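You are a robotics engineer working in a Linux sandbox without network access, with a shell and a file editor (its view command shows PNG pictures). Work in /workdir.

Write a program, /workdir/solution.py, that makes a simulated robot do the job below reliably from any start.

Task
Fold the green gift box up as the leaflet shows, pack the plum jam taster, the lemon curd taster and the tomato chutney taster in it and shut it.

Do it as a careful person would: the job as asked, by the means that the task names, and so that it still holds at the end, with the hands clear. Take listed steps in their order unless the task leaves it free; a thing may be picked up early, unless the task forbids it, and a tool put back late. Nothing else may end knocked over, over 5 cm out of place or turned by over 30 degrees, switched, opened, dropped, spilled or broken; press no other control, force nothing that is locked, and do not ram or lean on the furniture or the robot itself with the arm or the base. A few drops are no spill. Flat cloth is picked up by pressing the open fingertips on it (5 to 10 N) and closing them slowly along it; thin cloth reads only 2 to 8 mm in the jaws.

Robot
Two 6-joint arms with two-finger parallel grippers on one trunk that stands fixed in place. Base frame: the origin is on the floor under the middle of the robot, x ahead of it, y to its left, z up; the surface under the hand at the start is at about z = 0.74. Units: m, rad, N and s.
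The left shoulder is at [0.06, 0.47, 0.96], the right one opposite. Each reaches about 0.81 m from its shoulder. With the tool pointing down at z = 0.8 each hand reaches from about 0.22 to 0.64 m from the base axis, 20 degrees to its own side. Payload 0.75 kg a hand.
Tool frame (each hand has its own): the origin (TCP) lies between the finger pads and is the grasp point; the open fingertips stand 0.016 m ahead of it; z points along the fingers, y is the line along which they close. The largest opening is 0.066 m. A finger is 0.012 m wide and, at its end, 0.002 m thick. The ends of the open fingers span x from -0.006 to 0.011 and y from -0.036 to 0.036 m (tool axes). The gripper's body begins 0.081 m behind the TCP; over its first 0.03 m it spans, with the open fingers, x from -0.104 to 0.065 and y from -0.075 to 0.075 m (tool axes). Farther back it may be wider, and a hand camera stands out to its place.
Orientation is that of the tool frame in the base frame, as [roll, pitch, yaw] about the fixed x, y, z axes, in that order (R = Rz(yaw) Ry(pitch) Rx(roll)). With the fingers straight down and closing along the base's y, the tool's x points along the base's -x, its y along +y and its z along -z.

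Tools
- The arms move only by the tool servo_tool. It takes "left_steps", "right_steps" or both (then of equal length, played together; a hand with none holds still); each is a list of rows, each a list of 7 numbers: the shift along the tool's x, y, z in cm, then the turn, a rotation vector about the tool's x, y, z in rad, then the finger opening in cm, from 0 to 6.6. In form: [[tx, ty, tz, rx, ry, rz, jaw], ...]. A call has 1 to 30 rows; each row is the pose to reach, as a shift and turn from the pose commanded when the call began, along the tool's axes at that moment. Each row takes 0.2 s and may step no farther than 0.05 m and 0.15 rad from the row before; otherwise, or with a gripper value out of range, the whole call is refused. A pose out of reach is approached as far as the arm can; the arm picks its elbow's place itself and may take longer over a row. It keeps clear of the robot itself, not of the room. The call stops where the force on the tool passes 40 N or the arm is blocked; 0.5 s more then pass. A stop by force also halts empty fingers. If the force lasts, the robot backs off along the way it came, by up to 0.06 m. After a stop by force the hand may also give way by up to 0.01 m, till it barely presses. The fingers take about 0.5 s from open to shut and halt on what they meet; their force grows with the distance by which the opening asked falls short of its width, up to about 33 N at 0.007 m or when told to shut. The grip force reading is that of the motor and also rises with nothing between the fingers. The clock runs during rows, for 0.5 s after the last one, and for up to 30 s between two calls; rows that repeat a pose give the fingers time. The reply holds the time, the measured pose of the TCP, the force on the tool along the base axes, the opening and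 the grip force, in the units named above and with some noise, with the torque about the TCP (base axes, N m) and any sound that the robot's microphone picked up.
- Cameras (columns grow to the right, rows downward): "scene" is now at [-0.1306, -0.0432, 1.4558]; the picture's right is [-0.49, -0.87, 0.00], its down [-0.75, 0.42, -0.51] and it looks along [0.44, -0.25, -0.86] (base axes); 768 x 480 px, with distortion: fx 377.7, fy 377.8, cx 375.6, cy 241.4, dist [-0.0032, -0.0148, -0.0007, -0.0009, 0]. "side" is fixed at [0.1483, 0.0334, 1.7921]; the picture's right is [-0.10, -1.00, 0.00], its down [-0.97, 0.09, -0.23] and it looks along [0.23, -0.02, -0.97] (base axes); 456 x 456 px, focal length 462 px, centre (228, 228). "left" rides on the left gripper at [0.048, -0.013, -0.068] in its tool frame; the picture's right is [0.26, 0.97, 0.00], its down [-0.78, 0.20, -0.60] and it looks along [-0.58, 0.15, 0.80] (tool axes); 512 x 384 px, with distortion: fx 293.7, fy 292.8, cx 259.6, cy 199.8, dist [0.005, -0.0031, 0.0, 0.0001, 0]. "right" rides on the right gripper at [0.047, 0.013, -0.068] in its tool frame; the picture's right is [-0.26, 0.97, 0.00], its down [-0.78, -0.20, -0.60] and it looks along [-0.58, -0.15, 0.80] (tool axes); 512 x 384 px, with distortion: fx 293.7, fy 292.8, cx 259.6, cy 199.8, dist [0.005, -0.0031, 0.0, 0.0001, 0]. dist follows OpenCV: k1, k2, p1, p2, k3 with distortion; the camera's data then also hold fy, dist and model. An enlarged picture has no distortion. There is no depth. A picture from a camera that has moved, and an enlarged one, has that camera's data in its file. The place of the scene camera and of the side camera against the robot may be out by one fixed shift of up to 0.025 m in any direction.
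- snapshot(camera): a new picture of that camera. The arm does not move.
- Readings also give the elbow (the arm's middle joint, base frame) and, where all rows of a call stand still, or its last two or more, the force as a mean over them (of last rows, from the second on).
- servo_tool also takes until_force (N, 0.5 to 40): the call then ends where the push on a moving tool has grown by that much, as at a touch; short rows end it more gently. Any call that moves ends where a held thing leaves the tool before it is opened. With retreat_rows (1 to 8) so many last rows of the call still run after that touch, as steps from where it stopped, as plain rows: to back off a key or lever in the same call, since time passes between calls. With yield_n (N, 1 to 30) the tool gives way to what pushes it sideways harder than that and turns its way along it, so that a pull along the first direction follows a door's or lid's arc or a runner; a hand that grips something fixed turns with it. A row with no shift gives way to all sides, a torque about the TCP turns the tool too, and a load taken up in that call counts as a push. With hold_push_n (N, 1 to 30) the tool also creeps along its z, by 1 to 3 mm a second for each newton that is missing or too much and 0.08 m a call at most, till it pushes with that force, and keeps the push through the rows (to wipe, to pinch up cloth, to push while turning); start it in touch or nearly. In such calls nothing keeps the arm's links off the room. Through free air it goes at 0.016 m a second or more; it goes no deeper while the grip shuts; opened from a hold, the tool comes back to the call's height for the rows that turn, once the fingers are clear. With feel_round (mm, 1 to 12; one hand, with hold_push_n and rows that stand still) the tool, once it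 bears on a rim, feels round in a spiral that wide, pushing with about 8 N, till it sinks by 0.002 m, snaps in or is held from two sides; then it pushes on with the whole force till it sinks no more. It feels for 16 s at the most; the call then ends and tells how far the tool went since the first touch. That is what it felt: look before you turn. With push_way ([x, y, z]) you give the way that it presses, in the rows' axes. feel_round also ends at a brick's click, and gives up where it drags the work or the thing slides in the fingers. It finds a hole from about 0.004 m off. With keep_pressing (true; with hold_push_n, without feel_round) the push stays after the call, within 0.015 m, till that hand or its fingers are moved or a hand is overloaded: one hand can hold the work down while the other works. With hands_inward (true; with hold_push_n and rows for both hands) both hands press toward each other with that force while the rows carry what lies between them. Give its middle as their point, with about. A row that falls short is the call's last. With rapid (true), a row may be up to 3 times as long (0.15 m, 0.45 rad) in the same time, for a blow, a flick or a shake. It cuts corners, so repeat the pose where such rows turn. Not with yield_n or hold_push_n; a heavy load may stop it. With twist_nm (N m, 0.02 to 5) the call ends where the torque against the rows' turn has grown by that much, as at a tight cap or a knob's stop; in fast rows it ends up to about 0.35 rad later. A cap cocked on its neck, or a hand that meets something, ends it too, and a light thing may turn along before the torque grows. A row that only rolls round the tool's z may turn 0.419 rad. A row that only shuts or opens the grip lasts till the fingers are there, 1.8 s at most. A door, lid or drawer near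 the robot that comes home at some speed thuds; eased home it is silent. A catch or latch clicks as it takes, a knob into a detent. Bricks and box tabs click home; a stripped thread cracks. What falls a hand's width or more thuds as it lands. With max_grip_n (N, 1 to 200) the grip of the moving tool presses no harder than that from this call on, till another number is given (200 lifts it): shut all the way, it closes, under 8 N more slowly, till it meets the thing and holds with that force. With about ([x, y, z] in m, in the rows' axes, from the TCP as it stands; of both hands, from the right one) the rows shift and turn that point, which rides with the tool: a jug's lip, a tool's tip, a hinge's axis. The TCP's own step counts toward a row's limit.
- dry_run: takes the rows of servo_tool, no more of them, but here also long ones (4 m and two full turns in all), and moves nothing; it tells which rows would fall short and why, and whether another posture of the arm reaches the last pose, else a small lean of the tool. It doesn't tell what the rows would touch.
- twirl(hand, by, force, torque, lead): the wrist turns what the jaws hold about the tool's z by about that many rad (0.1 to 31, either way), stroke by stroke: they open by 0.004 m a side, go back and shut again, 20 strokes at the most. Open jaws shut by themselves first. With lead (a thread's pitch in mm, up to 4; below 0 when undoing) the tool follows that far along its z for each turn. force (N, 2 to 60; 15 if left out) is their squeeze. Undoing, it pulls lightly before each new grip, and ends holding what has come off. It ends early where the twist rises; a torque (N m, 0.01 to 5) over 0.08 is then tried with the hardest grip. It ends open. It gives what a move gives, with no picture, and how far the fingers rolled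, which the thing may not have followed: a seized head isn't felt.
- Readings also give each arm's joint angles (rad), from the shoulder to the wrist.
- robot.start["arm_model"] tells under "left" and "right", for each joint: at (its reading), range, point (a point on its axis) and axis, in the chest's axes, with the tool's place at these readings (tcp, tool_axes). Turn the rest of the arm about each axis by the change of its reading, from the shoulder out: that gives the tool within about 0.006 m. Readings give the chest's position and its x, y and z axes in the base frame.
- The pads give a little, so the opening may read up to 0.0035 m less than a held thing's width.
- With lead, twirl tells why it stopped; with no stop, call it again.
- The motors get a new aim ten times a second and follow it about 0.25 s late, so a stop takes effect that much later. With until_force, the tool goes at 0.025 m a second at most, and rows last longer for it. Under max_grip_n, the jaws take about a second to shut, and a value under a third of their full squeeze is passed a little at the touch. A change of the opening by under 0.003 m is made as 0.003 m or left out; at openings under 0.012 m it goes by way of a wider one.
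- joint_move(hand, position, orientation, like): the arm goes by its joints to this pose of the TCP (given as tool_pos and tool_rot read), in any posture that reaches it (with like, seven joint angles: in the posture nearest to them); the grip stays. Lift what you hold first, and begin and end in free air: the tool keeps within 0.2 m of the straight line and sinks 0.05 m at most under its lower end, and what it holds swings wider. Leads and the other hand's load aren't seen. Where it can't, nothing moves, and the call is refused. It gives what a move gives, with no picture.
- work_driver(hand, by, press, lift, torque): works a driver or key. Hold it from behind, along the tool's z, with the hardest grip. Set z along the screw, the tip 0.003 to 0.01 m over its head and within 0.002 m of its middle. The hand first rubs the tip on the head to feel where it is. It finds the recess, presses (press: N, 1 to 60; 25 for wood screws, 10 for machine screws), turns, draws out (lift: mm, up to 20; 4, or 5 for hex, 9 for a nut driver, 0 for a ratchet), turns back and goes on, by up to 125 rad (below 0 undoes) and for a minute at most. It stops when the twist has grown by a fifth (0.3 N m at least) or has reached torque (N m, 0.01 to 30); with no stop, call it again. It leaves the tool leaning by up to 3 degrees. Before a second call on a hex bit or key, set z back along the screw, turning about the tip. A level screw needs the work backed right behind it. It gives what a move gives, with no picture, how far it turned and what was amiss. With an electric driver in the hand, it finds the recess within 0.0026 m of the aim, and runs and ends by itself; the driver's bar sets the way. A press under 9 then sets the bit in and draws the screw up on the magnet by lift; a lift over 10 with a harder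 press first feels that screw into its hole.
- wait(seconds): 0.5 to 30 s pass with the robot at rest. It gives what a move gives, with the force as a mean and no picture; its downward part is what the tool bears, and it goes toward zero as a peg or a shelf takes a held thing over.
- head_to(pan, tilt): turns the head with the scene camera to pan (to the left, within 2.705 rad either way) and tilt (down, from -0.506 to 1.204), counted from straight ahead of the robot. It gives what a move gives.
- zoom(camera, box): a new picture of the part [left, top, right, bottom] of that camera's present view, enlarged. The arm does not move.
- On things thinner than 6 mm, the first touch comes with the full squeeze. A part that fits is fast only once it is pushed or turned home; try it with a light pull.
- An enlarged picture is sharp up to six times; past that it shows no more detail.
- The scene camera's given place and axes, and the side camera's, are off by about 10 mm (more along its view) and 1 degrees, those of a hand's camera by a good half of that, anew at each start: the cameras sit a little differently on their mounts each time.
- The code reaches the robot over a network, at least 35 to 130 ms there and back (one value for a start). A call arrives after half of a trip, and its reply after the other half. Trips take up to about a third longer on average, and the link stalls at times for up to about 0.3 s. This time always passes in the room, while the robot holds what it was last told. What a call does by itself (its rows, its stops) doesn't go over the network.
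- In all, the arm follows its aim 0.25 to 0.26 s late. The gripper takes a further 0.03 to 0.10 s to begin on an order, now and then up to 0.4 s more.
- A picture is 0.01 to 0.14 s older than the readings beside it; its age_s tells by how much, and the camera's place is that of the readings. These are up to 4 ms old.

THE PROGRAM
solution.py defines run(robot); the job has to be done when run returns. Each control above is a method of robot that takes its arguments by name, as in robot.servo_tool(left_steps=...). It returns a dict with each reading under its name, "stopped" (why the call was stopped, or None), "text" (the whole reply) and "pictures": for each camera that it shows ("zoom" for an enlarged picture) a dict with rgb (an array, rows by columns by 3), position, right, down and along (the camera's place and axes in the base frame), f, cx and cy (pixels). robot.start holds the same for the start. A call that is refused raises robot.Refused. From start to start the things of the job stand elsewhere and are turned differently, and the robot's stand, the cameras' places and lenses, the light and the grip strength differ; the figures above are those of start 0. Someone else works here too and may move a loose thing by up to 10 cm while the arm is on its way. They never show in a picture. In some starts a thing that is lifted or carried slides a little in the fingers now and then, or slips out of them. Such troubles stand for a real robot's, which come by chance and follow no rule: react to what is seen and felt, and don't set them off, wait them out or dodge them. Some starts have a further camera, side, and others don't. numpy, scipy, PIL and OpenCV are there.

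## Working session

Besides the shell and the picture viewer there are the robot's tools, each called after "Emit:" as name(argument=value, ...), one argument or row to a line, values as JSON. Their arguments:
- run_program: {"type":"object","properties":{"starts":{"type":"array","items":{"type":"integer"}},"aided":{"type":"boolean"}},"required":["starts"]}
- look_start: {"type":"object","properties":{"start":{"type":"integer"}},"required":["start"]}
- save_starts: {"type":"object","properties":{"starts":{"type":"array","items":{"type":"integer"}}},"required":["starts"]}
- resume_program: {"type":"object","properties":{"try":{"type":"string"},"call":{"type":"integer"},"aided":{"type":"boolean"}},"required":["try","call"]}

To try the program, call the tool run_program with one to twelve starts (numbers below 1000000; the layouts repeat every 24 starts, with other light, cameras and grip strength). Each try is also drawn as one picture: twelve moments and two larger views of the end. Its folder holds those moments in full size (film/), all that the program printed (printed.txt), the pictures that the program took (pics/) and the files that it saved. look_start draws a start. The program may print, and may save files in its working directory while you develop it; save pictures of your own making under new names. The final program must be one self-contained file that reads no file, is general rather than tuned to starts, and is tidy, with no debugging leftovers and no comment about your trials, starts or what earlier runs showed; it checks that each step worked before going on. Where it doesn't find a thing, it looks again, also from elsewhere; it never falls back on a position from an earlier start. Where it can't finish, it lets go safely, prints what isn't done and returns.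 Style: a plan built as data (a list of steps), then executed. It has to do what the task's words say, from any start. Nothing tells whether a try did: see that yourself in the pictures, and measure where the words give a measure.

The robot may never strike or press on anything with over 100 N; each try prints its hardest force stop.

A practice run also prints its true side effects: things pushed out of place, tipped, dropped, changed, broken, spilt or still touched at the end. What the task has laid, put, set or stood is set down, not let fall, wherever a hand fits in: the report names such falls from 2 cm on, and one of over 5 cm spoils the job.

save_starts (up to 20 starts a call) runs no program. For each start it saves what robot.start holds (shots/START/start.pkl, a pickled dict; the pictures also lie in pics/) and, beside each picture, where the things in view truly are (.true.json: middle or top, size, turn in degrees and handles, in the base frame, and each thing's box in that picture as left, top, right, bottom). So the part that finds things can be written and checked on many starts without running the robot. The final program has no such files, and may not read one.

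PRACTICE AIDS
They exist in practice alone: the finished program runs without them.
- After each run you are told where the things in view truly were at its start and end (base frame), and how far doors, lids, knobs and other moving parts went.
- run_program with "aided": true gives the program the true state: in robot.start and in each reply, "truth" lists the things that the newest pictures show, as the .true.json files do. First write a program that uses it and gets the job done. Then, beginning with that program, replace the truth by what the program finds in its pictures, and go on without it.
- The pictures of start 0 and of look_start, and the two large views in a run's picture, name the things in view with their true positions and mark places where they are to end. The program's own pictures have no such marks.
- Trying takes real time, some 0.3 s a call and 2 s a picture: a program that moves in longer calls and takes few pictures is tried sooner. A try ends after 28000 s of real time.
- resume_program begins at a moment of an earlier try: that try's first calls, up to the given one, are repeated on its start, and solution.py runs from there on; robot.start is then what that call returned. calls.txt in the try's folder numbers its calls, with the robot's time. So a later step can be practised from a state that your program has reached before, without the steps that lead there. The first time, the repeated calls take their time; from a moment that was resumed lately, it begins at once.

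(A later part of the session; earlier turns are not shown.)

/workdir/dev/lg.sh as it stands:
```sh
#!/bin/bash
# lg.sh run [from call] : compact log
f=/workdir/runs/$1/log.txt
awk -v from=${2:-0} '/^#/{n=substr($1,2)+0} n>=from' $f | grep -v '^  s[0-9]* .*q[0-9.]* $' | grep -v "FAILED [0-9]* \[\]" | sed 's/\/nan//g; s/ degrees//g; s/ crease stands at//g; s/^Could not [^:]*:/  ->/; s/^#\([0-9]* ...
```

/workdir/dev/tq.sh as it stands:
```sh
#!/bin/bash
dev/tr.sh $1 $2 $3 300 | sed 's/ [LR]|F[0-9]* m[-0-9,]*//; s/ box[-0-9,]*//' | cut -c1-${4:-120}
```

Emit:
run_program(
  starts=[5,12,13,0,2,6,11,14],
  aided=true,
)

```text
start 5: the program ran to its end; ended at 1125 s after 772 calls; force stops 0; side effects: none; picture: runs/102_start5/film.png
truly, at the start (base frame, m): green gift box middle [0.329, 0.187, 0.741], turned -66.0 degrees; plum jam taster middle [0.514, -0.2, 0.764], turned 92.0 degrees; green gift box inside top [0.333, 0.188, 0.743], turned -66.0 degrees; lemon curd taster middle [0.451, -0.202, 0.764], turned 92.0 degrees; tomato chutney taster middle [0.388, -0.204, 0.764], turned 92.0 degrees; green gift box back wall middle [0.41, 0.223, 0.741], turned to -0.0 degrees (shut 90.0, open 0.0); green gift box right back ear middle [0.456, 0.118, 0.741], turned to 0.0 degrees (shut 90.0, open 0.0); green gift box right outer wall middle [0.381, 0.072, 0.741], turned to -0.0 degrees (shut 90.0, open 0.0); green gift box front wall middle [0.248, 0.15, 0.741], turned to 0.0 degrees (shut 90.0, open 0.0); green gift box left back ear middle [0.362, 0.328, 0.741], turned to 0.0 degrees (shut 90.0, open 0.0); green gift box lid middle [0.49, 0.259, 0.741], turned to -0.0 degrees (shut 90.0, open 0.0); green gift box left outer wall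 middle [0.277, 0.302, 0.741], turned to -0.0 degrees (shut 90.0, open 0.0); green gift box right wall top middle [0.396, 0.039, 0.741], turned to 0.0 degrees (shut 90.0, open 0.0); green gift box right lid wing middle [0.534, 0.163, 0.741], turned to 0.0 degrees (shut 90.0, open 0.0); green gift box right front ear middle [0.296, 0.046, 0.741], turned to -0.0 degrees (shut 90.0, open 0.0); green gift box left wall top middle [0.262, 0.334, 0.741], turned to 0.0 degrees (shut 90.0, open 0.0)
truly, at the end (base frame, m): green gift box middle [0.338, 0.118, 0.741], turned -90.0 degrees; plum jam taster middle [0.514, -0.2, 0.764], turned 92.0 degrees; green gift box inside top [0.342, 0.118, 0.743], turned -90.0 degrees; lemon curd taster middle [0.451, -0.202, 0.764], turned 92.0 degrees; tomato chutney taster middle [0.388, -0.204, 0.764], turned 92.0 degrees; green gift box left lid wing middle [0.425, 0.224, 0.858], turned to 1.2 degrees (shut 90.0, open 0.0); green gift box left inner wall middle [0.339, 0.315, 0.743], turned to 0.0 degrees (shut 90.0, open 0.0); green gift box left wall top middle [0.339, 0.28, 0.742], turned to 0.6 degrees (shut 90.0, open 0.0); green gift box left outer wall middle [0.339, 0.244, 0.742], turned to 0.5 degrees (shut 90.0, open 0.0); green gift box left front ear middle [0.306, 0.207, 0.774], turned to 91.9 degrees (shut 90.0, open 0.0); green gift box left back ear middle [0.379, 0.208, 0.778], turned to 89.9 degrees (shut 90.0, open 0.0); green gift box tuck flap middle [0.446, 0.118, 0.939], turned to 0.0 degrees (shut 90.0, open 0.0); green gift box lid middle [0.426, 0.118, 0.857], turned to 0.6 degrees (shut 90.0, open 0.0)
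truly, parts that move: green gift box back wall turns from 90 (shut) to 0 (open) degrees: -0 at the start, -0 to 131.6 on the way, 74.9 at the end; green gift box right back ear turns from 90 (shut) to 0 (open) degrees: 0 at the start, 0 to 146 on the way, 86.2 at the end; green gift box right outer wall turns from 90 (shut) to 0 (open) degrees: -0 at the start, -0 to 90.5 on the way, 51.1 at the end; green gift box front wall turns from 90 (shut) to 0 (open) degrees: 0 at the start, 0 to 147 on the way, 87.7 at the end; green gift box left back ear turns from 90 (shut) to 0 (open) degrees: 0 at the start, -1.9 to 152 on the way, 89.9 at the end; green gift box lid turns from 90 (shut) to 0 (open) degrees: -0 at the start, -3.2 to 8.4 on the way, 0.6 at the end; green gift box left outer wall turns from 90 (shut) to 0 (open) degrees: -0 at the start, -0 to 2.9 on the way, 0.5 at the end; green gift box right wall top turns from 90 (shut) to 0 (open) degrees: 0 at the start, 0 to 60.8 on the way, 33.7 at the end
UNDONE 772 1124.7 roll the right side wall in

start 12: the program ran to its end; ended at 1485 s after 958 calls; force stops 0; side effects: none; picture: runs/102_start12/film.png
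truly, at the start (base frame, m): green gift box middle [0.297, 0.208, 0.741], turned -96.0 degrees; plum jam taster middle [0.361, -0.191, 0.764], turned 77.0 degrees; green gift box inside top [0.301, 0.207, 0.743], turned -96.0 degrees; lemon curd taster middle [0.3, -0.177, 0.764], turned 77.0 degrees; tomato chutney taster middle [0.239, -0.163, 0.764], turned 77.0 degrees; green gift box right back ear middle [0.373, 0.085, 0.741], turned to 0.0 degrees (shut 90.0, open 0.0); green gift box right outer wall middle [0.285, 0.082, 0.741], turned to -0.0 degrees (shut 90.0, open 0.0); green gift box right wall top middle [0.281, 0.047, 0.741], turned to 0.0 degrees (shut 90.0, open 0.0); green gift box back wall middle [0.386, 0.199, 0.741], turned to -0.0 degrees (shut 90.0, open 0.0); green gift box right inner wall middle [0.278, 0.011, 0.741], turned to 0.0 degrees (shut 90.0, open 0.0); green gift box right lid wing middle [0.463, 0.085, 0.741], turned to 0.0 degrees (shut 90.0, open 0.0); green gift box right front ear middle [0.199, 0.102, 0.741], turned to -0.0 degrees (shut 90.0, open 0.0); green gift box lid middle [0.473, 0.19, 0.741], turned to -0.0 degrees (shut 90.0, open 0.0); green gift box front wall middle [0.209, 0.216, 0.741], turned to 0.0 degrees (shut 90.0, open 0.0); taster tray middle [0.3, -0.177, 0.746], turned 77.0 degrees; green gift box left back ear middle [0.396, 0.314, 0.741], turned to 0.0 degrees (shut 90.0, open 0.0)
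truly, at the end (base frame, m): green gift box middle [0.337, 0.095, 0.741], turned -90.0 degrees; plum jam taster middle [0.364, 0.096, 0.762], turned 77.0 degrees; green gift box inside top [0.341, 0.095, 0.743], turned -90.0 degrees; lemon curd taster middle [0.322, 0.127, 0.762], turned 126.0 degrees; tomato chutney taster middle [0.325, 0.066, 0.762], turned -162.0 degrees; green gift box left wall top middle [0.337, 0.186, 0.807], turned to 89.4 degrees (shut 90.0, open 0.0); green gift box left outer wall middle [0.337, 0.189, 0.774], turned to 89.6 degrees (shut 90.0, open 0.0); green gift box left front ear middle [0.305, 0.185, 0.773], turned to 89.5 degrees (shut 90.0, open 0.0); green gift box left inner wall middle [0.337, 0.182, 0.775], turned to 90.0 degrees (shut 90.0, open 0.0); green gift box left back ear middle [0.368, 0.185, 0.772], turned to 89.5 degrees (shut 90.0, open 0.0); green gift box left lid wing middle [0.338, 0.174, 0.78], turned to 97.0 degrees (shut 90.0, open 0.0)
truly, parts that move: green gift box right back ear turns from 90 (shut) to 0 (open) degrees: 0 at the start, 0 to 143.5 on the way, 89.5 at the end; green gift box right outer wall turns from 90 (shut) to 0 (open) degrees: -0 at the start, -0 to 90.4 on the way, 89.6 at the end; green gift box right wall top turns from 90 (shut) to 0 (open) degrees: 0 at the start, 0 to 96.3 on the way, 93.7 at the end; green gift box back wall turns from 90 (shut) to 0 (open) degrees: -0 at the start, -0 to 132.7 on the way, 91.1 at the end; green gift box right inner wall turns from 90 (shut) to 0 (open) degrees: 0 at the start, -0.1 to 100.6 on the way, 85.7 at the end; green gift box right lid wing turns from 90 (shut) to 0 (open) degrees: 0 at the start, -1.6 to 172 on the way, 97.5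 at the end; green gift box right front ear turns from 90 (shut) to 0 (open) degrees: -0 at the start, -28.8 to 163.1 on the way, 89.5 at the end; green gift box lid turns from 90 (shut) to 0 (open) degrees: -0 at the start, -2.7 to 91.3 on the way, 91.2 at the end
DONE 958 1484.9

start 13: the program ran to its end; ended at 1605 s after 1038 calls; force stops 0; side effects: none; picture: runs/102_start13/film.png
truly, at the start (base frame, m): green gift box middle [0.348, 0.19, 0.741], turned -106.0 degrees; plum jam taster middle [0.263, -0.189, 0.764], turned -61.0 degrees; green gift box inside top [0.352, 0.189, 0.743], turned -106.0 degrees; lemon curd taster middle [0.318, -0.158, 0.764], turned -61.0 degrees; tomato chutney taster middle [0.372, -0.127, 0.764], turned -61.0 degrees; green gift box back wall middle [0.434, 0.165, 0.741], turned to -0.0 degrees (shut 90.0, open 0.0); green gift box front wall middle [0.263, 0.215, 0.741], turned to 0.0 degrees (shut 90.0, open 0.0); green gift box left outer wall middle [0.384, 0.311, 0.741], turned to -0.0 degrees (shut 90.0, open 0.0); green gift box left back ear middle [0.465, 0.276, 0.741], turned to 0.0 degrees (shut 90.0, open 0.0); green gift box right outer wall middle [0.313, 0.069, 0.741], turned to -0.0 degrees (shut 90.0, open 0.0); green gift box right back ear middle [0.4, 0.055, 0.741], turned to 0.0 degrees (shut 90.0, open 0.0); green gift box left front ear middle [0.297, 0.325, 0.741], turned to -0.0 degrees (shut 90.0, open 0.0); green gift box left wall top middle [0.394, 0.345, 0.741], turned to 0.0 degrees (shut 90.0, open 0.0); green gift box lid middle [0.517, 0.14, 0.741], turned to -0.0 degrees (shut 90.0, open 0.0); green gift box right front ear middle [0.232, 0.104, 0.741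], turned to -0.0 degrees (shut 90.0, open 0.0); taster tray middle [0.318, -0.158, 0.746], turned -61.0 degrees
truly, at the end (base frame, m): green gift box middle [0.338, 0.099, 0.741], turned -90.0 degrees; plum jam taster middle [0.37, 0.102, 0.762], turned 67.0 degrees; green gift box inside top [0.342, 0.099, 0.743], turned -90.0 degrees; lemon curd taster middle [0.324, 0.13, 0.762], turned -90.0 degrees; green gift box left wall top middle [0.338, 0.189, 0.807], turned to 89.2 degrees (shut 90.0, open 0.0); green gift box left outer wall middle [0.338, 0.193, 0.774], turned to 89.6 degrees (shut 90.0, open 0.0); green gift box left front ear middle [0.306, 0.189, 0.773], turned to 89.5 degrees (shut 90.0, open 0.0); green gift box left inner wall middle [0.338, 0.185, 0.775], turned to 90.2 degrees (shut 90.0, open 0.0); green gift box left back ear middle [0.369, 0.189, 0.772], turned to 89.5 degrees (shut 90.0, open 0.0); green gift box left lid wing middle [0.339, 0.178, 0.781], turned to 98.3 degrees (shut 90.0, open 0.0)
truly, parts that move: green gift box back wall turns from 90 (shut) to 0 (open) degrees: -0 at the start, -0 to 131.7 on the way, 91.1 at the end; green gift box front wall turns from 90 (shut) to 0 (open) degrees: 0 at the start, 0 to 147.2 on the way, 89.3 at the end; green gift box left outer wall turns from 90 (shut) to 0 (open) degrees: -0 at the start, -0 to 90.4 on the way, 89.6 at the end; green gift box left back ear turns from 90 (shut) to 0 (open) degrees: 0 at the start, -2.1 to 153.8 on the way, 89.5 at the end; green gift box right outer wall turns from 90 (shut) to 0 (open) degrees: -0 at the start, -0 to 90.4 on the way, 89.6 at the end; green gift box right back ear turns from 90 (shut) to 0 (open) degrees: 0 at the start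, 0 to 149.1 on the way, 89.5 at the end; green gift box left front ear turns from 90 (shut) to 0 (open) degrees: -0 at the start, -28.3 to 156.3 on the way, 89.5 at the end; green gift box left wall top turns from 90 (shut) to 0 (open) degrees: 0 at the start, 0 to 99.4 on the way, 89.2 at the end
DONE 1038 1604.7

start 0: the program ran to its end; ended at 1158 s after 745 calls; force stops 0; side effects: none; picture: runs/102_start0/film.png
truly, at the start (base frame, m): green gift box middle [0.322, 0.047, 0.741], turned -105.0 degrees; plum jam taster middle [0.404, -0.336, 0.764], turned 13.0 degrees; green gift box inside top [0.326, 0.046, 0.743], turned -105.0 degrees; lemon curd taster middle [0.39, -0.274, 0.764], turned 13.0 degrees; tomato chutney taster middle [0.376, -0.213, 0.764], turned 13.0 degrees; green gift box back wall middle [0.408, 0.024, 0.741], turned to -0.0 degrees (shut 90.0, open 0.0); green gift box right back ear middle [0.377, -0.087, 0.741], turned to 0.0 degrees (shut 90.0, open 0.0); green gift box right outer wall middle [0.29, -0.075, 0.741], turned to -0.0 degrees (shut 90.0, open 0.0); taster tray middle [0.39, -0.274, 0.746], turned 13.0 degrees; green gift box right wall top middle [0.281, -0.11, 0.741], turned to 0.0 degrees (shut 90.0, open 0.0); green gift box front wall middle [0.236, 0.069, 0.741], turned to 0.0 degrees (shut 90.0, open 0.0); green gift box lid middle [0.493, 0.002, 0.741], turned to -0.0 degrees (shut 90.0, open 0.0); green gift box right front ear middle [0.208, -0.042, 0.741], turned to -0.0 degrees (shut 90.0, open 0.0); green gift box right lid wing middle [0.466, -0.1, 0.741], turned to 0.0 degrees (shut 90.0, open 0.0); green gift box right inner wall middle [0.272, -0.144, 0.741], turned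 to 0.0 degrees (shut 90.0, open 0.0); green gift box left back ear middle [0.436, 0.136, 0.741], turned to 0.0 degrees (shut 90.0, open 0.0)
truly, at the end (base frame, m): green gift box middle [0.333, 0.125, 0.741], turned -90.0 degrees; plum jam taster middle [0.404, -0.336, 0.764], turned 13.0 degrees; green gift box inside top [0.337, 0.125, 0.743], turned -90.0 degrees; lemon curd taster middle [0.39, -0.274, 0.764], turned 13.0 degrees; tomato chutney taster middle [0.376, -0.213, 0.764], turned 13.0 degrees; green gift box left lid wing middle [0.421, 0.231, 0.857], turned to 1.2 degrees (shut 90.0, open 0.0); green gift box left inner wall middle [0.332, 0.322, 0.743], turned to 0.1 degrees (shut 90.0, open 0.0); green gift box left wall top middle [0.333, 0.287, 0.742], turned to 0.7 degrees (shut 90.0, open 0.0); taster tray middle [0.39, -0.274, 0.746], turned 13.0 degrees; green gift box left front ear middle [0.298, 0.213, 0.775], turned to 93.2 degrees (shut 90.0, open 0.0); green gift box left back ear middle [0.374, 0.214, 0.778], turned to 91.6 degrees (shut 90.0, open 0.0); green gift box left outer wall middle [0.333, 0.251, 0.742], turned to 0.4 degrees (shut 90.0, open 0.0); green gift box tuck flap middle [0.444, 0.126, 0.938], turned to -0.0 degrees (shut 90.0, open 0.0); green gift box lid middle [0.422, 0.125, 0.857], turned to 0.3 degrees (shut 90.0, open 0.0)
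truly, parts that move: green gift box back wall turns from 90 (shut) to 0 (open) degrees: -0 at the start, -0 to 130.9 on the way, 74.5 at the end; green gift box right back ear turns from 90 (shut) to 0 (open) degrees: 0 at the start, 0 to 149.3 on the way, 87.8 at the end; green gift box right outer wall turns from 90 (shut) to 0 (open) degrees: -0 at the start, -0 to 92.7 on the way, 92.3 at the end; green gift box right wall top turns from 90 (shut) to 0 (open) degrees: 0 at the start, 0 to 60.8 on the way, 33.6 at the end; green gift box front wall turns from 90 (shut) to 0 (open) degrees: 0 at the start, 0 to 145.5 on the way, 84.5 at the end; green gift box lid turns from 90 (shut) to 0 (open) degrees: -0 at the start, -2.3 to 2.1 on the way, 0.3 at the end; green gift box right front ear turns from 90 (shut) to 0 (open) degrees: -0 at the start, -25 to 157.3 on the way, 121.8 at the end; green gift box right lid wing turns from 90 (shut) to 0 (open) degrees: 0 at the start, -1.3 to 1.1 on the way, 1 at the end
UNDONE 745 1142.0 roll the right side wall in

start 2: the program ran to its end; ended at 1208 s after 794 calls; force stops 0; side effects: none; picture: runs/102_start2/film.png
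truly, at the start (base frame, m): green gift box middle [0.369, -0.008, 0.741], turned -120.0 degrees; plum jam taster middle [0.401, -0.341, 0.764], turned 73.0 degrees; green gift box inside top [0.373, -0.01, 0.743], turned -120.0 degrees; lemon curd taster middle [0.341, -0.323, 0.764], turned 73.0 degrees; tomato chutney taster middle [0.28, -0.305, 0.764], turned 73.0 degrees; green gift box front wall middle [0.292, 0.036, 0.741], turned to 0.0 degrees (shut 90.0, open 0.0); taster tray middle [0.341, -0.323, 0.746], turned 73.0 degrees; green gift box back wall middle [0.446, -0.053, 0.741], turned to -0.0 degrees (shut 90.0, open 0.0); green gift box left outer wall middle [0.432, 0.101, 0.741], turned to -0.0 degrees (shut 90.0, open 0.0); green gift box left front ear middle [0.35, 0.135, 0.741], turned to -0.0 degrees (shut 90.0, open 0.0); green gift box right outer wall middle [0.306, -0.118, 0.741], turned to -0.0 degrees (shut 90.0, open 0.0); green gift box right front ear middle [0.236, -0.064, 0.741], turned to -0.0 degrees (shut 90.0, open 0.0); green gift box left wall top middle [0.45, 0.132, 0.741], turned to 0.0 degrees (shut 90.0, open 0.0); green gift box left back ear middle [0.502, 0.048, 0.741], turned to 0.0 degrees (shut 90.0, open 0.0); green gift box right back ear middle [0.388, -0.152, 0.741], turned to 0.0 degrees (shut 90.0, open 0.0); green gift box right wall top middle [0.289, -0.149, 0.741], turned to 0.0 degrees (shut 90.0, open 0.0)
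truly, at the end (base frame, m): green gift box middle [0.326, 0.117, 0.741], turned -90.0 degrees; plum jam taster middle [0.401, -0.341, 0.764], turned 73.0 degrees; green gift box inside top [0.33, 0.117, 0.743], turned -90.0 degrees; lemon curd taster middle [0.341, -0.323, 0.764], turned 73.0 degrees; tomato chutney taster middle [0.28, -0.305, 0.764], turned 73.0 degrees; green gift box left lid wing middle [0.414, 0.223, 0.858], turned to -0.2 degrees (shut 90.0, open 0.0); taster tray middle [0.341, -0.323, 0.746], turned 73.0 degrees; green gift box left inner wall middle [0.328, 0.314, 0.742], turned to -0.0 degrees (shut 90.0, open 0.0); green gift box left wall top middle [0.328, 0.279, 0.742], turned to 0.5 degrees (shut 90.0, open 0.0); green gift box left back ear middle [0.368, 0.21, 0.778], turned to 82.8 degrees (shut 90.0, open 0.0); green gift box left outer wall middle [0.327, 0.243, 0.742], turned to 0.3 degrees (shut 90.0, open 0.0); green gift box left front ear middle [0.294, 0.205, 0.774], turned to 95.1 degrees (shut 90.0, open 0.0); green gift box tuck flap middle [0.435, 0.116, 0.938], turned to 0.0 degrees (shut 90.0, open 0.0); green gift box lid middle [0.413, 0.117, 0.857], turned to 0.4 degrees (shut 90.0, open 0.0)
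truly, parts that move: green gift box front wall turns from 90 (shut) to 0 (open) degrees: 0 at the start, 0 to 145.4 on the way, 86.8 at the end; green gift box back wall turns from 90 (shut) to 0 (open) degrees: -0 at the start, -0 to 131.6 on the way, 75 at the end; green gift box left outer wall turns from 90 (shut) to 0 (open) degrees: -0 at the start, -0 to 2.8 on the way, 0.3 at the end; green gift box left front ear turns from 90 (shut) to 0 (open) degrees: -0 at the start, -25.3 to 160.8 on the way, 95.1 at the end; green gift box right outer wall turns from 90 (shut) to 0 (open) degrees: -0 at the start, -0 to 92.3 on the way, 50.4 at the end; green gift box right front ear turns from 90 (shut) to 0 (open) degrees: -0 at the start, -24.5 to 159.5 on the way, 89.1 at the end; green gift box left wall top turns from 90 (shut) to 0 (open) degrees: 0 at the start, -0.1 to 0.8 on the way, 0.5 at the end; green gift box left back ear turns from 90 (shut) to 0 (open) degrees: 0 at the start, -1.6 to 146.2 on the way, 82.8 at the end
UNDONE 794 1192.3 roll the right side wall in

start 6: the program ran to its end; ended at 1143 s after 738 calls; force stops 0; side effects: none; picture: runs/102_start6/film.png
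truly, at the start (base frame, m): green gift box middle [0.403, 0.189, 0.741], turned -62.0 degrees; plum jam taster middle [0.619, -0.212, 0.764], turned 63.0 degrees; green gift box inside top [0.406, 0.191, 0.743], turned -62.0 degrees; lemon curd taster middle [0.563, -0.183, 0.764], turned 63.0 degrees; tomato chutney taster middle [0.507, -0.154, 0.764], turned 63.0 degrees; green gift box back wall middle [0.482, 0.231, 0.741], turned to -0.0 degrees (shut 90.0, open 0.0); green gift box left outer wall middle [0.344, 0.301, 0.741], turned to -0.0 degrees (shut 90.0, open 0.0); green gift box front wall middle [0.324, 0.148, 0.741], turned to 0.0 degrees (shut 90.0, open 0.0); green gift box left back ear middle [0.427, 0.332, 0.741], turned to 0.0 degrees (shut 90.0, open 0.0); green gift box right back ear middle [0.534, 0.128, 0.741], turned to 0.0 degrees (shut 90.0, open 0.0); green gift box right outer wall middle [0.462, 0.078, 0.741], turned to -0.0 degrees (shut 90.0, open 0.0); green gift box lid middle [0.559, 0.271, 0.741], turned to -0.0 degrees (shut 90.0, open 0.0); green gift box left wall top middle [0.327, 0.332, 0.741], turned to 0.0 degrees (shut 90.0, open 0.0); green gift box left front ear middle [0.272, 0.25, 0.741], turned to -0.0 degrees (shut 90.0, open 0.0); green gift box right front ear middle [0.379, 0.046, 0.741], turned to -0.0 degrees (shut 90.0, open 0.0); green gift box left lid wing middle [0.51, 0.365, 0.741], turned to 0.0 degrees (shut 90.0, open 0.0)
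truly, at the end (base frame, m): green gift box middle [0.328, 0.12, 0.741], turned -91.0 degrees; plum jam taster middle [0.619, -0.212, 0.764], turned 63.0 degrees; green gift box inside top [0.332, 0.12, 0.743], turned -91.0 degrees; lemon curd taster middle [0.563, -0.183, 0.764], turned 63.0 degrees; tomato chutney taster middle [0.507, -0.154, 0.764], turned 63.0 degrees; green gift box left lid wing middle [0.415, 0.225, 0.858], turned to 0.5 degrees (shut 90.0, open 0.0); green gift box left inner wall middle [0.329, 0.317, 0.743], turned to 0.1 degrees (shut 90.0, open 0.0); green gift box left wall top middle [0.329, 0.282, 0.742], turned to 0.7 degrees (shut 90.0, open 0.0); green gift box left back ear middle [0.368, 0.21, 0.778], turned to 89.0 degrees (shut 90.0, open 0.0); green gift box left outer wall middle [0.329, 0.246, 0.742], turned to 0.5 degrees (shut 90.0, open 0.0); green gift box left front ear middle [0.294, 0.209, 0.775], turned to 93.5 degrees (shut 90.0, open 0.0); green gift box tuck flap middle [0.434, 0.119, 0.939], turned to 0.0 degrees (shut 90.0, open 0.0); green gift box lid middle [0.414, 0.119, 0.858], turned to 0.5 degrees (shut 90.0, open 0.0)
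truly, parts that move: green gift box back wall turns from 90 (shut) to 0 (open) degrees: -0 at the start, -0 to 132.3 on the way, 75.4 at the end; green gift box left outer wall turns from 90 (shut) to 0 (open) degrees: -0 at the start, -0 to 3.1 on the way, 0.5 at the end; green gift box front wall turns from 90 (shut) to 0 (open) degrees: 0 at the start, 0 to 145.8 on the way, 84.6 at the end; green gift box left back ear turns from 90 (shut) to 0 (open) degrees: 0 at the start, -1.6 to 151.7 on the way, 89 at the end; green gift box right back ear turns from 90 (shut) to 0 (open) degrees: 0 at the start, 0 to 148.9 on the way, 88.3 at the end; green gift box right outer wall turns from 90 (shut) to 0 (open) degrees: -0 at the start, -0 to 92.3 on the way, 92 at the end; green gift box lid turns from 90 (shut) to 0 (open) degrees: -0 at the start, -2.3 to 3.3 on the way, 0.5 at the end; green gift box left wall top turns from 90 (shut) to 0 (open) degrees: 0 at the start, 0 to 0.9 on the way, 0.7 at the end
UNDONE 738 1127.7 roll the right side wall in

start 11: the program ran to its end; ended at 1502 s after 1038 calls; force stops 0; side effects: none; picture: runs/102_start11/film.png
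truly, at the start (base frame, m): green gift box middle [0.306, 0.1, 0.741], turned -57.0 degrees; plum jam taster middle [0.467, -0.242, 0.764], turned 82.0 degrees; green gift box inside top [0.31, 0.102, 0.743], turned -57.0 degrees; lemon curd taster middle [0.405, -0.233, 0.764], turned 82.0 degrees; tomato chutney taster middle [0.343, -0.225, 0.764], turned 82.0 degrees; green gift box back wall middle [0.381, 0.148, 0.741], turned to -0.0 degrees (shut 90.0, open 0.0); green gift box right outer wall middle [0.375, -0.006, 0.741], turned to -0.0 degrees (shut 90.0, open 0.0); green gift box right back ear middle [0.442, 0.05, 0.741], turned to 0.0 degrees (shut 90.0, open 0.0); green gift box front wall middle [0.232, 0.052, 0.741], turned to 0.0 degrees (shut 90.0, open 0.0); green gift box left outer wall middle [0.238, 0.206, 0.741], turned to -0.0 degrees (shut 90.0, open 0.0); green gift box right wall top middle [0.394, -0.036, 0.741], turned to 0.0 degrees (shut 90.0, open 0.0); green gift box left back ear middle [0.318, 0.244, 0.741], turned to 0.0 degrees (shut 90.0, open 0.0); green gift box right front ear middle [0.295, -0.044, 0.741], turned to -0.0 degrees (shut 90.0, open 0.0); taster tray middle [0.405, -0.233, 0.746], turned 82.0 degrees; green gift box lid middle [0.455, 0.195, 0.741], turned to -0.0 degrees (shut 90.0, open 0.0); green gift box left front ear middle [0.17, 0.149, 0.741], turned to -0.0 degrees (shut 90.0, open 0.0)
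truly, at the end (base frame, m): green gift box middle [0.339, 0.102, 0.741], turned -89.0 degrees; plum jam taster middle [0.372, 0.104, 0.762], turned 86.0 degrees; green gift box inside top [0.343, 0.102, 0.743], turned -89.0 degrees; lemon curd taster middle [0.324, 0.132, 0.762], turned 81.0 degrees; tomato chutney taster middle [0.337, 0.07, 0.762], turned 84.0 degrees; green gift box left wall top middle [0.337, 0.192, 0.807], turned to 84.9 degrees (shut 90.0, open 0.0); green gift box left outer wall middle [0.337, 0.196, 0.774], turned to 89.6 degrees (shut 90.0, open 0.0); green gift box left front ear middle [0.305, 0.192, 0.773], turned to 89.5 degrees (shut 90.0, open 0.0); green gift box left inner wall middle [0.337, 0.189, 0.775], turned to 94.4 degrees (shut 90.0, open 0.0); green gift box left back ear middle [0.368, 0.193, 0.772], turned to 89.5 degrees (shut 90.0, open 0.0); taster tray middle [0.405, -0.233, 0.746], turned 82.0 degrees; green gift box left lid wing middle [0.338, 0.181, 0.781], turned to 97.3 degrees (shut 90.0, open 0.0)
truly, parts that move: green gift box back wall turns from 90 (shut) to 0 (open) degrees: -0 at the start, -0 to 131.9 on the way, 91.1 at the end; green gift box right outer wall turns from 90 (shut) to 0 (open) degrees: -0 at the start, -0 to 90.4 on the way, 89.6 at the end; green gift box right back ear turns from 90 (shut) to 0 (open) degrees: 0 at the start, 0 to 147.2 on the way, 89.5 at the end; green gift box front wall turns from 90 (shut) to 0 (open) degrees: 0 at the start, 0 to 146.7 on the way, 89.3 at the end; green gift box left outer wall turns from 90 (shut) to 0 (open) degrees: -0 at the start, -0 to 90.4 on the way, 89.6 at the end; green gift box right wall top turns from 90 (shut) to 0 (open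) degrees: 0 at the start, 0 to 99.5 on the way, 93.6 at the end; green gift box left back ear turns from 90 (shut) to 0 (open) degrees: 0 at the start, -1.4 to 153.6 on the way, 89.5 at the end; green gift box right front ear turns from 90 (shut) to 0 (open) degrees: -0 at the start, -27.9 to 157.1 on the way, 89.6 at the end
DONE 1038 1501.7

start 14: the program ran to its end; ended at 1570 s after 1026 calls; force stops 0; side effects: none; picture: runs/102_start14/film.png
truly, at the start (base frame, m): green gift box middle [0.36, 0.194, 0.741], turned -109.0 degrees; plum jam taster middle [0.39, -0.149, 0.764], turned -128.0 degrees; green gift box inside top [0.364, 0.193, 0.743], turned -109.0 degrees; lemon curd taster middle [0.44, -0.187, 0.764], turned -128.0 degrees; tomato chutney taster middle [0.49, -0.226, 0.764], turned -128.0 degrees; green gift box back wall middle [0.444, 0.166, 0.741], turned to -0.0 degrees (shut 90.0, open 0.0); green gift box front wall middle [0.276, 0.222, 0.741], turned to 0.0 degrees (shut 90.0, open 0.0); green gift box left outer wall middle [0.4, 0.313, 0.741], turned to -0.0 degrees (shut 90.0, open 0.0); green gift box right outer wall middle [0.32, 0.075, 0.741], turned to -0.0 degrees (shut 90.0, open 0.0); green gift box left back ear middle [0.48, 0.275, 0.741], turned to 0.0 degrees (shut 90.0, open 0.0); green gift box right back ear middle [0.407, 0.057, 0.741], turned to 0.0 degrees (shut 90.0, open 0.0); taster tray middle [0.44, -0.187, 0.746], turned -128.0 degrees; green gift box left front ear middle [0.313, 0.331, 0.741], turned to -0.0 degrees (shut 90.0, open 0.0); green gift box left wall top middle [0.411, 0.347, 0.741], turned to 0.0 degrees (shut 90.0, open 0.0); green gift box right front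 ear middle [0.24, 0.113, 0.741], turned to -0.0 degrees (shut 90.0, open 0.0); green gift box lid middle [0.527, 0.138, 0.741], turned to -0.0 degrees (shut 90.0, open 0.0)
truly, at the end (base frame, m): green gift box middle [0.349, 0.096, 0.741], turned -90.0 degrees; plum jam taster middle [0.382, 0.101, 0.762], turned -134.0 degrees; green gift box inside top [0.353, 0.096, 0.743], turned -90.0 degrees; lemon curd taster middle [0.34, 0.127, 0.762], turned -130.0 degrees; tomato chutney taster middle [0.358, 0.062, 0.762], turned -115.0 degrees; green gift box left wall top middle [0.349, 0.186, 0.807], turned to 83.3 degrees (shut 90.0, open 0.0); green gift box left outer wall middle [0.349, 0.19, 0.774], turned to 89.6 degrees (shut 90.0, open 0.0); green gift box left front ear middle [0.317, 0.186, 0.773], turned to 89.5 degrees (shut 90.0, open 0.0); green gift box left inner wall middle [0.349, 0.182, 0.775], turned to 96.0 degrees (shut 90.0, open 0.0); green gift box left lid wing middle [0.35, 0.174, 0.782], turned to 99.2 degrees (shut 90.0, open 0.0); green gift box left back ear middle [0.38, 0.186, 0.772], turned to 89.5 degrees (shut 90.0, open 0.0)
truly, parts that move: green gift box back wall turns from 90 (shut) to 0 (open) degrees: -0 at the start, -0 to 134.5 on the way, 91.1 at the end; green gift box front wall turns from 90 (shut) to 0 (open) degrees: 0 at the start, 0 to 145.8 on the way, 89.2 at the end; green gift box left outer wall turns from 90 (shut) to 0 (open) degrees: -0 at the start, -0 to 90.4 on the way, 89.6 at the end; green gift box right outer wall turns from 90 (shut) to 0 (open) degrees: -0 at the start, -0 to 90.4 on the way, 89.6 at the end; green gift box left back ear turns from 90 (shut) to 0 (open) degrees: 0 at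 the start, -1.8 to 150.7 on the way, 89.5 at the end; green gift box right back ear turns from 90 (shut) to 0 (open) degrees: 0 at the start, -0.4 to 145.3 on the way, 89.5 at the end; green gift box left front ear turns from 90 (shut) to 0 (open) degrees: -0 at the start, -26.2 to 159 on the way, 89.5 at the end; green gift box left wall top turns from 90 (shut) to 0 (open) degrees: 0 at the start, 0 to 99.4 on the way, 83.3 at the end
DONE 1026 1569.5
```

```bash
cd /workdir; for k in 5 0 2 6; do echo == $k; a=$(grep "^#.*roll the right" runs/102_start$k/log.txt | head -1 | sed 's/#\([0-9]*\).*/\1/'); dev/lg.sh 102_start$k $a | grep -v "HEARD\|slid" | head -9 | cut -c1-100; done
```

```text
== 5
#482 roll right side wall in
  s598 err[-4  3]0 q0.73 row=49 rwt=79 riw=32
  -> right outer 49, right top 79, right inner 32.
  s601 err[-4  2]1 q0.43 row=49 rwt=79 riw=32
#601 roll right side wall in (try 2)
  s673 err[-3  3]0 q0.75 row=49 rwt=80 riw=33
  -> right outer 49, right top 80, right inner 33.
  s676 err[-4  3]-0 q0.60 row=50 rwt=79 riw=32
#676 roll right side wall in (try 3)
== 0
#528 roll right side wall in
  s626 err[-1  2]0 q0.75 row=48 rwt=87 riw=22
  -> right outer 48, right top 87, right inner 22.
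  s631 err[-1  1]0 q0.70 row=49 rwt=79 riw=29
#631 roll right side wall in (try 2)
  s647 err[-1  2]0 q0.77 rbe=78/88
  s713 err[0 1]-0 q0.77 rbe=78/88 row=48 rwt=76 riw=34
  -> right outer 48, right top 76, right inner 34.
  s718 err[-1  1]-0 q0.72 row=48 rwt=65 riw=47
== 2
#553 roll right side wall in
  s660 err[5 2]1 q0.77 row=49 rwt=85 riw=23
  -> right outer 49, right top 85, right inner 23.
  s663 err[11 -1]3 q0.32 row=57 rwt=124 riw=97
#663 roll right side wall in (try 2)
  s666 err[5 2]1 q0.66 riw=100/78
  FAILED 700 ['roll_side_wall:1819']
  -> wall does not roll in.
  s706 err[11 -1]3 q0.36 row=87 rwt=123 riw=100
== 6
#505 roll right side wall in
  s511 err[3 2]0 q0.62 rfe=95/86
  s621 err[5 2]0 q0.70 row=49 rwt=85 riw=26
  -> right outer 49, right top 85, right inner 26.
  s626 err[6 1]1 q0.62 row=50 rwt=119 riw=-11
#626 roll right side wall in (try 2)
  s705 err[5 2]1 q0.63 row=47 rwt=117 riw=-8
  -> right outer 47, right top 117, right inner -8.
  s710 err[5 1]1 q0.65 row=48 rwt=93 riw=20
```

```bash
cd /workdir && for k in 5 2 12; do echo == $k; grep " roll_side" runs/102_start$k/trace.txt | head -32 | grep "[rl][oi]w=\|wt=\|[fb]e=" | sed 's/ [LR]|F[0-9]* m[-0-9,]*//; s/ box[-0-9,]*//; s/roll_side_wall:[0-9]*//; s/ p[-0-9,]* F/ F/; s/\.[0-9]//g' | head -16 | cut -c1-100; done
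```

```text
== 5
522  R[5,-149,82] m1,-1,-1 F-0,-3,2 w35 riw=51 row=50
524  R[5,-113,84] m1,-1,-2 F-1,-3,2 w55 riw=58 rwt=4 row=70
526  R[5,-86,74] m1,-1,-0 F-2,-4,2 w58 riw=64 row=83 rbe=89
528  R[5,-74,66] m2,-1,0 F-1,-4,3 w52 riw=74 rwt=8 row=90
532  R[5,-71,54] m4,-2,2 F-1,-5,2 w52 riw=90 rwt=11
533  R[5,-71,54] m3,-2,0 F-1,-5,4 w52 riw=92
536  R[5,-72,40] m1,-0,1 F-1,-3,3 w46 riw=116
538  R[5,-74,28] m1,-1,1 F-2,-4,2 w40 riw=133 rfe=90 row=89
541  R[5,-74,28] m1,-0,-0 F1,-2,2 w40 rwt=9
542  R[5,-78,23] m0,0,0 F-0,-5,3 w35 riw=141 row=90
543  R[5,-81,18] m0,1,4 F1,4,1 w27 riw=136 rwt=20
547  R[5,-84,18] m0,-0,4 F0,2,1 w20 riw=129 rwt=36
551  R[5,-87,18] m0,-1,4 F-1,2,2 w12 riw=126 rwt=49
552  R[5,-90,18] m0,-0,4 F-0,2,0 w8 riw=123 rwt=57
== 2
586  R[5,-149,82] m1,0,2 F-1,-4,2 w35 row=58
589  R[5,-113,84] m2,0,1 F-2,-4,1 w55 rbe=88 riw=27 rwt=9 row=80
593  R[5,-86,74] m1,-0,0 F-3,-4,3 w57 rbe=90 riw=38 rwt=14 row=90 rfe=90
594  R[5,-74,66] m4,0,5 F-2,-8,5 w52 riw=52 rwt=22
597  R[5,-74,66] m2,-0,1 F2,-1,4 w52 riw=57
598  R[5,-71,54] m1,1,3 F-2,-6,3 w53 riw=73 rwt=26
600  R[5,-71,54] m0,1,1 F-1,-4,3 w52 riw=76
602  R[5,-72,40] m3,2,4 F-3,-8,4 w46 riw=98 rwt=24
604  R[5,-72,40] m2,1,3 F1,-2,2 w46 riw=100
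605  R[5,-72,40] m0,1,1 F1,0,2 w46 riw=102
606  R[5,-74,28] m0,3,3 F-2,-8,4 w42 riw=117 rwt=22
607  R[5,-74,28] m-0,2,2 F-1,-4,3 w41 riw=119
610  R[5,-78,23] m0,3,3 F-1,-7,3 w33 riw=131 rwt=20
612  R[5,-78,23] m-1,1,0 F-1,-2,1 w36 riw=132
614  R[5,-81,18] m-1,2,0 F2,7,-1 w28 riw=135 rwt=24
== 12
502  R[5,-149,82] m-0,-0,-1 F-1,-4,2 w36 row=58
504  R[5,-113,84] m1,-1,-1 F-1,-4,1 w55 rwt=29 row=80 rbe=88
506  R[5,-86,74] m0,-0,-1 F-1,-5,1 w58 riw=9 rwt=41 row=90 rbe=90 rfe=90
507  R[5,-74,66] m2,-1,0 F-1,-5,3 w52 riw=13 rwt=61
511  R[5,-71,54] m2,-0,2 F-2,-5,4 w52 rwt=82
512  R[5,-71,54] m2,-0,-0 F-0,-4,3 w52 rwt=84
515  R[5,-72,40] m2,0,3 F-1,-5,4 w47 riw=26 rwt=93
518  R[5,-72,40] m1,0,0 F2,-1,4 w47 riw=28
519  R[5,-74,28] m1,0,2 F-1,-5,4 w40 riw=45 rwt=95
523  R[5,-78,23] m1,0,2 F-2,-6,2 w34 riw=55
526  R[5,-81,18] m2,0,0 F1,6,-1 w26 riw=65 bw=85
530  R[5,-84,18] m3,0,1 F1,5,-1 w22 riw=78 rwt=88
531  R[5,-87,18] m3,-1,2 F-0,2,-1 w10 riw=101 rwt=79
```

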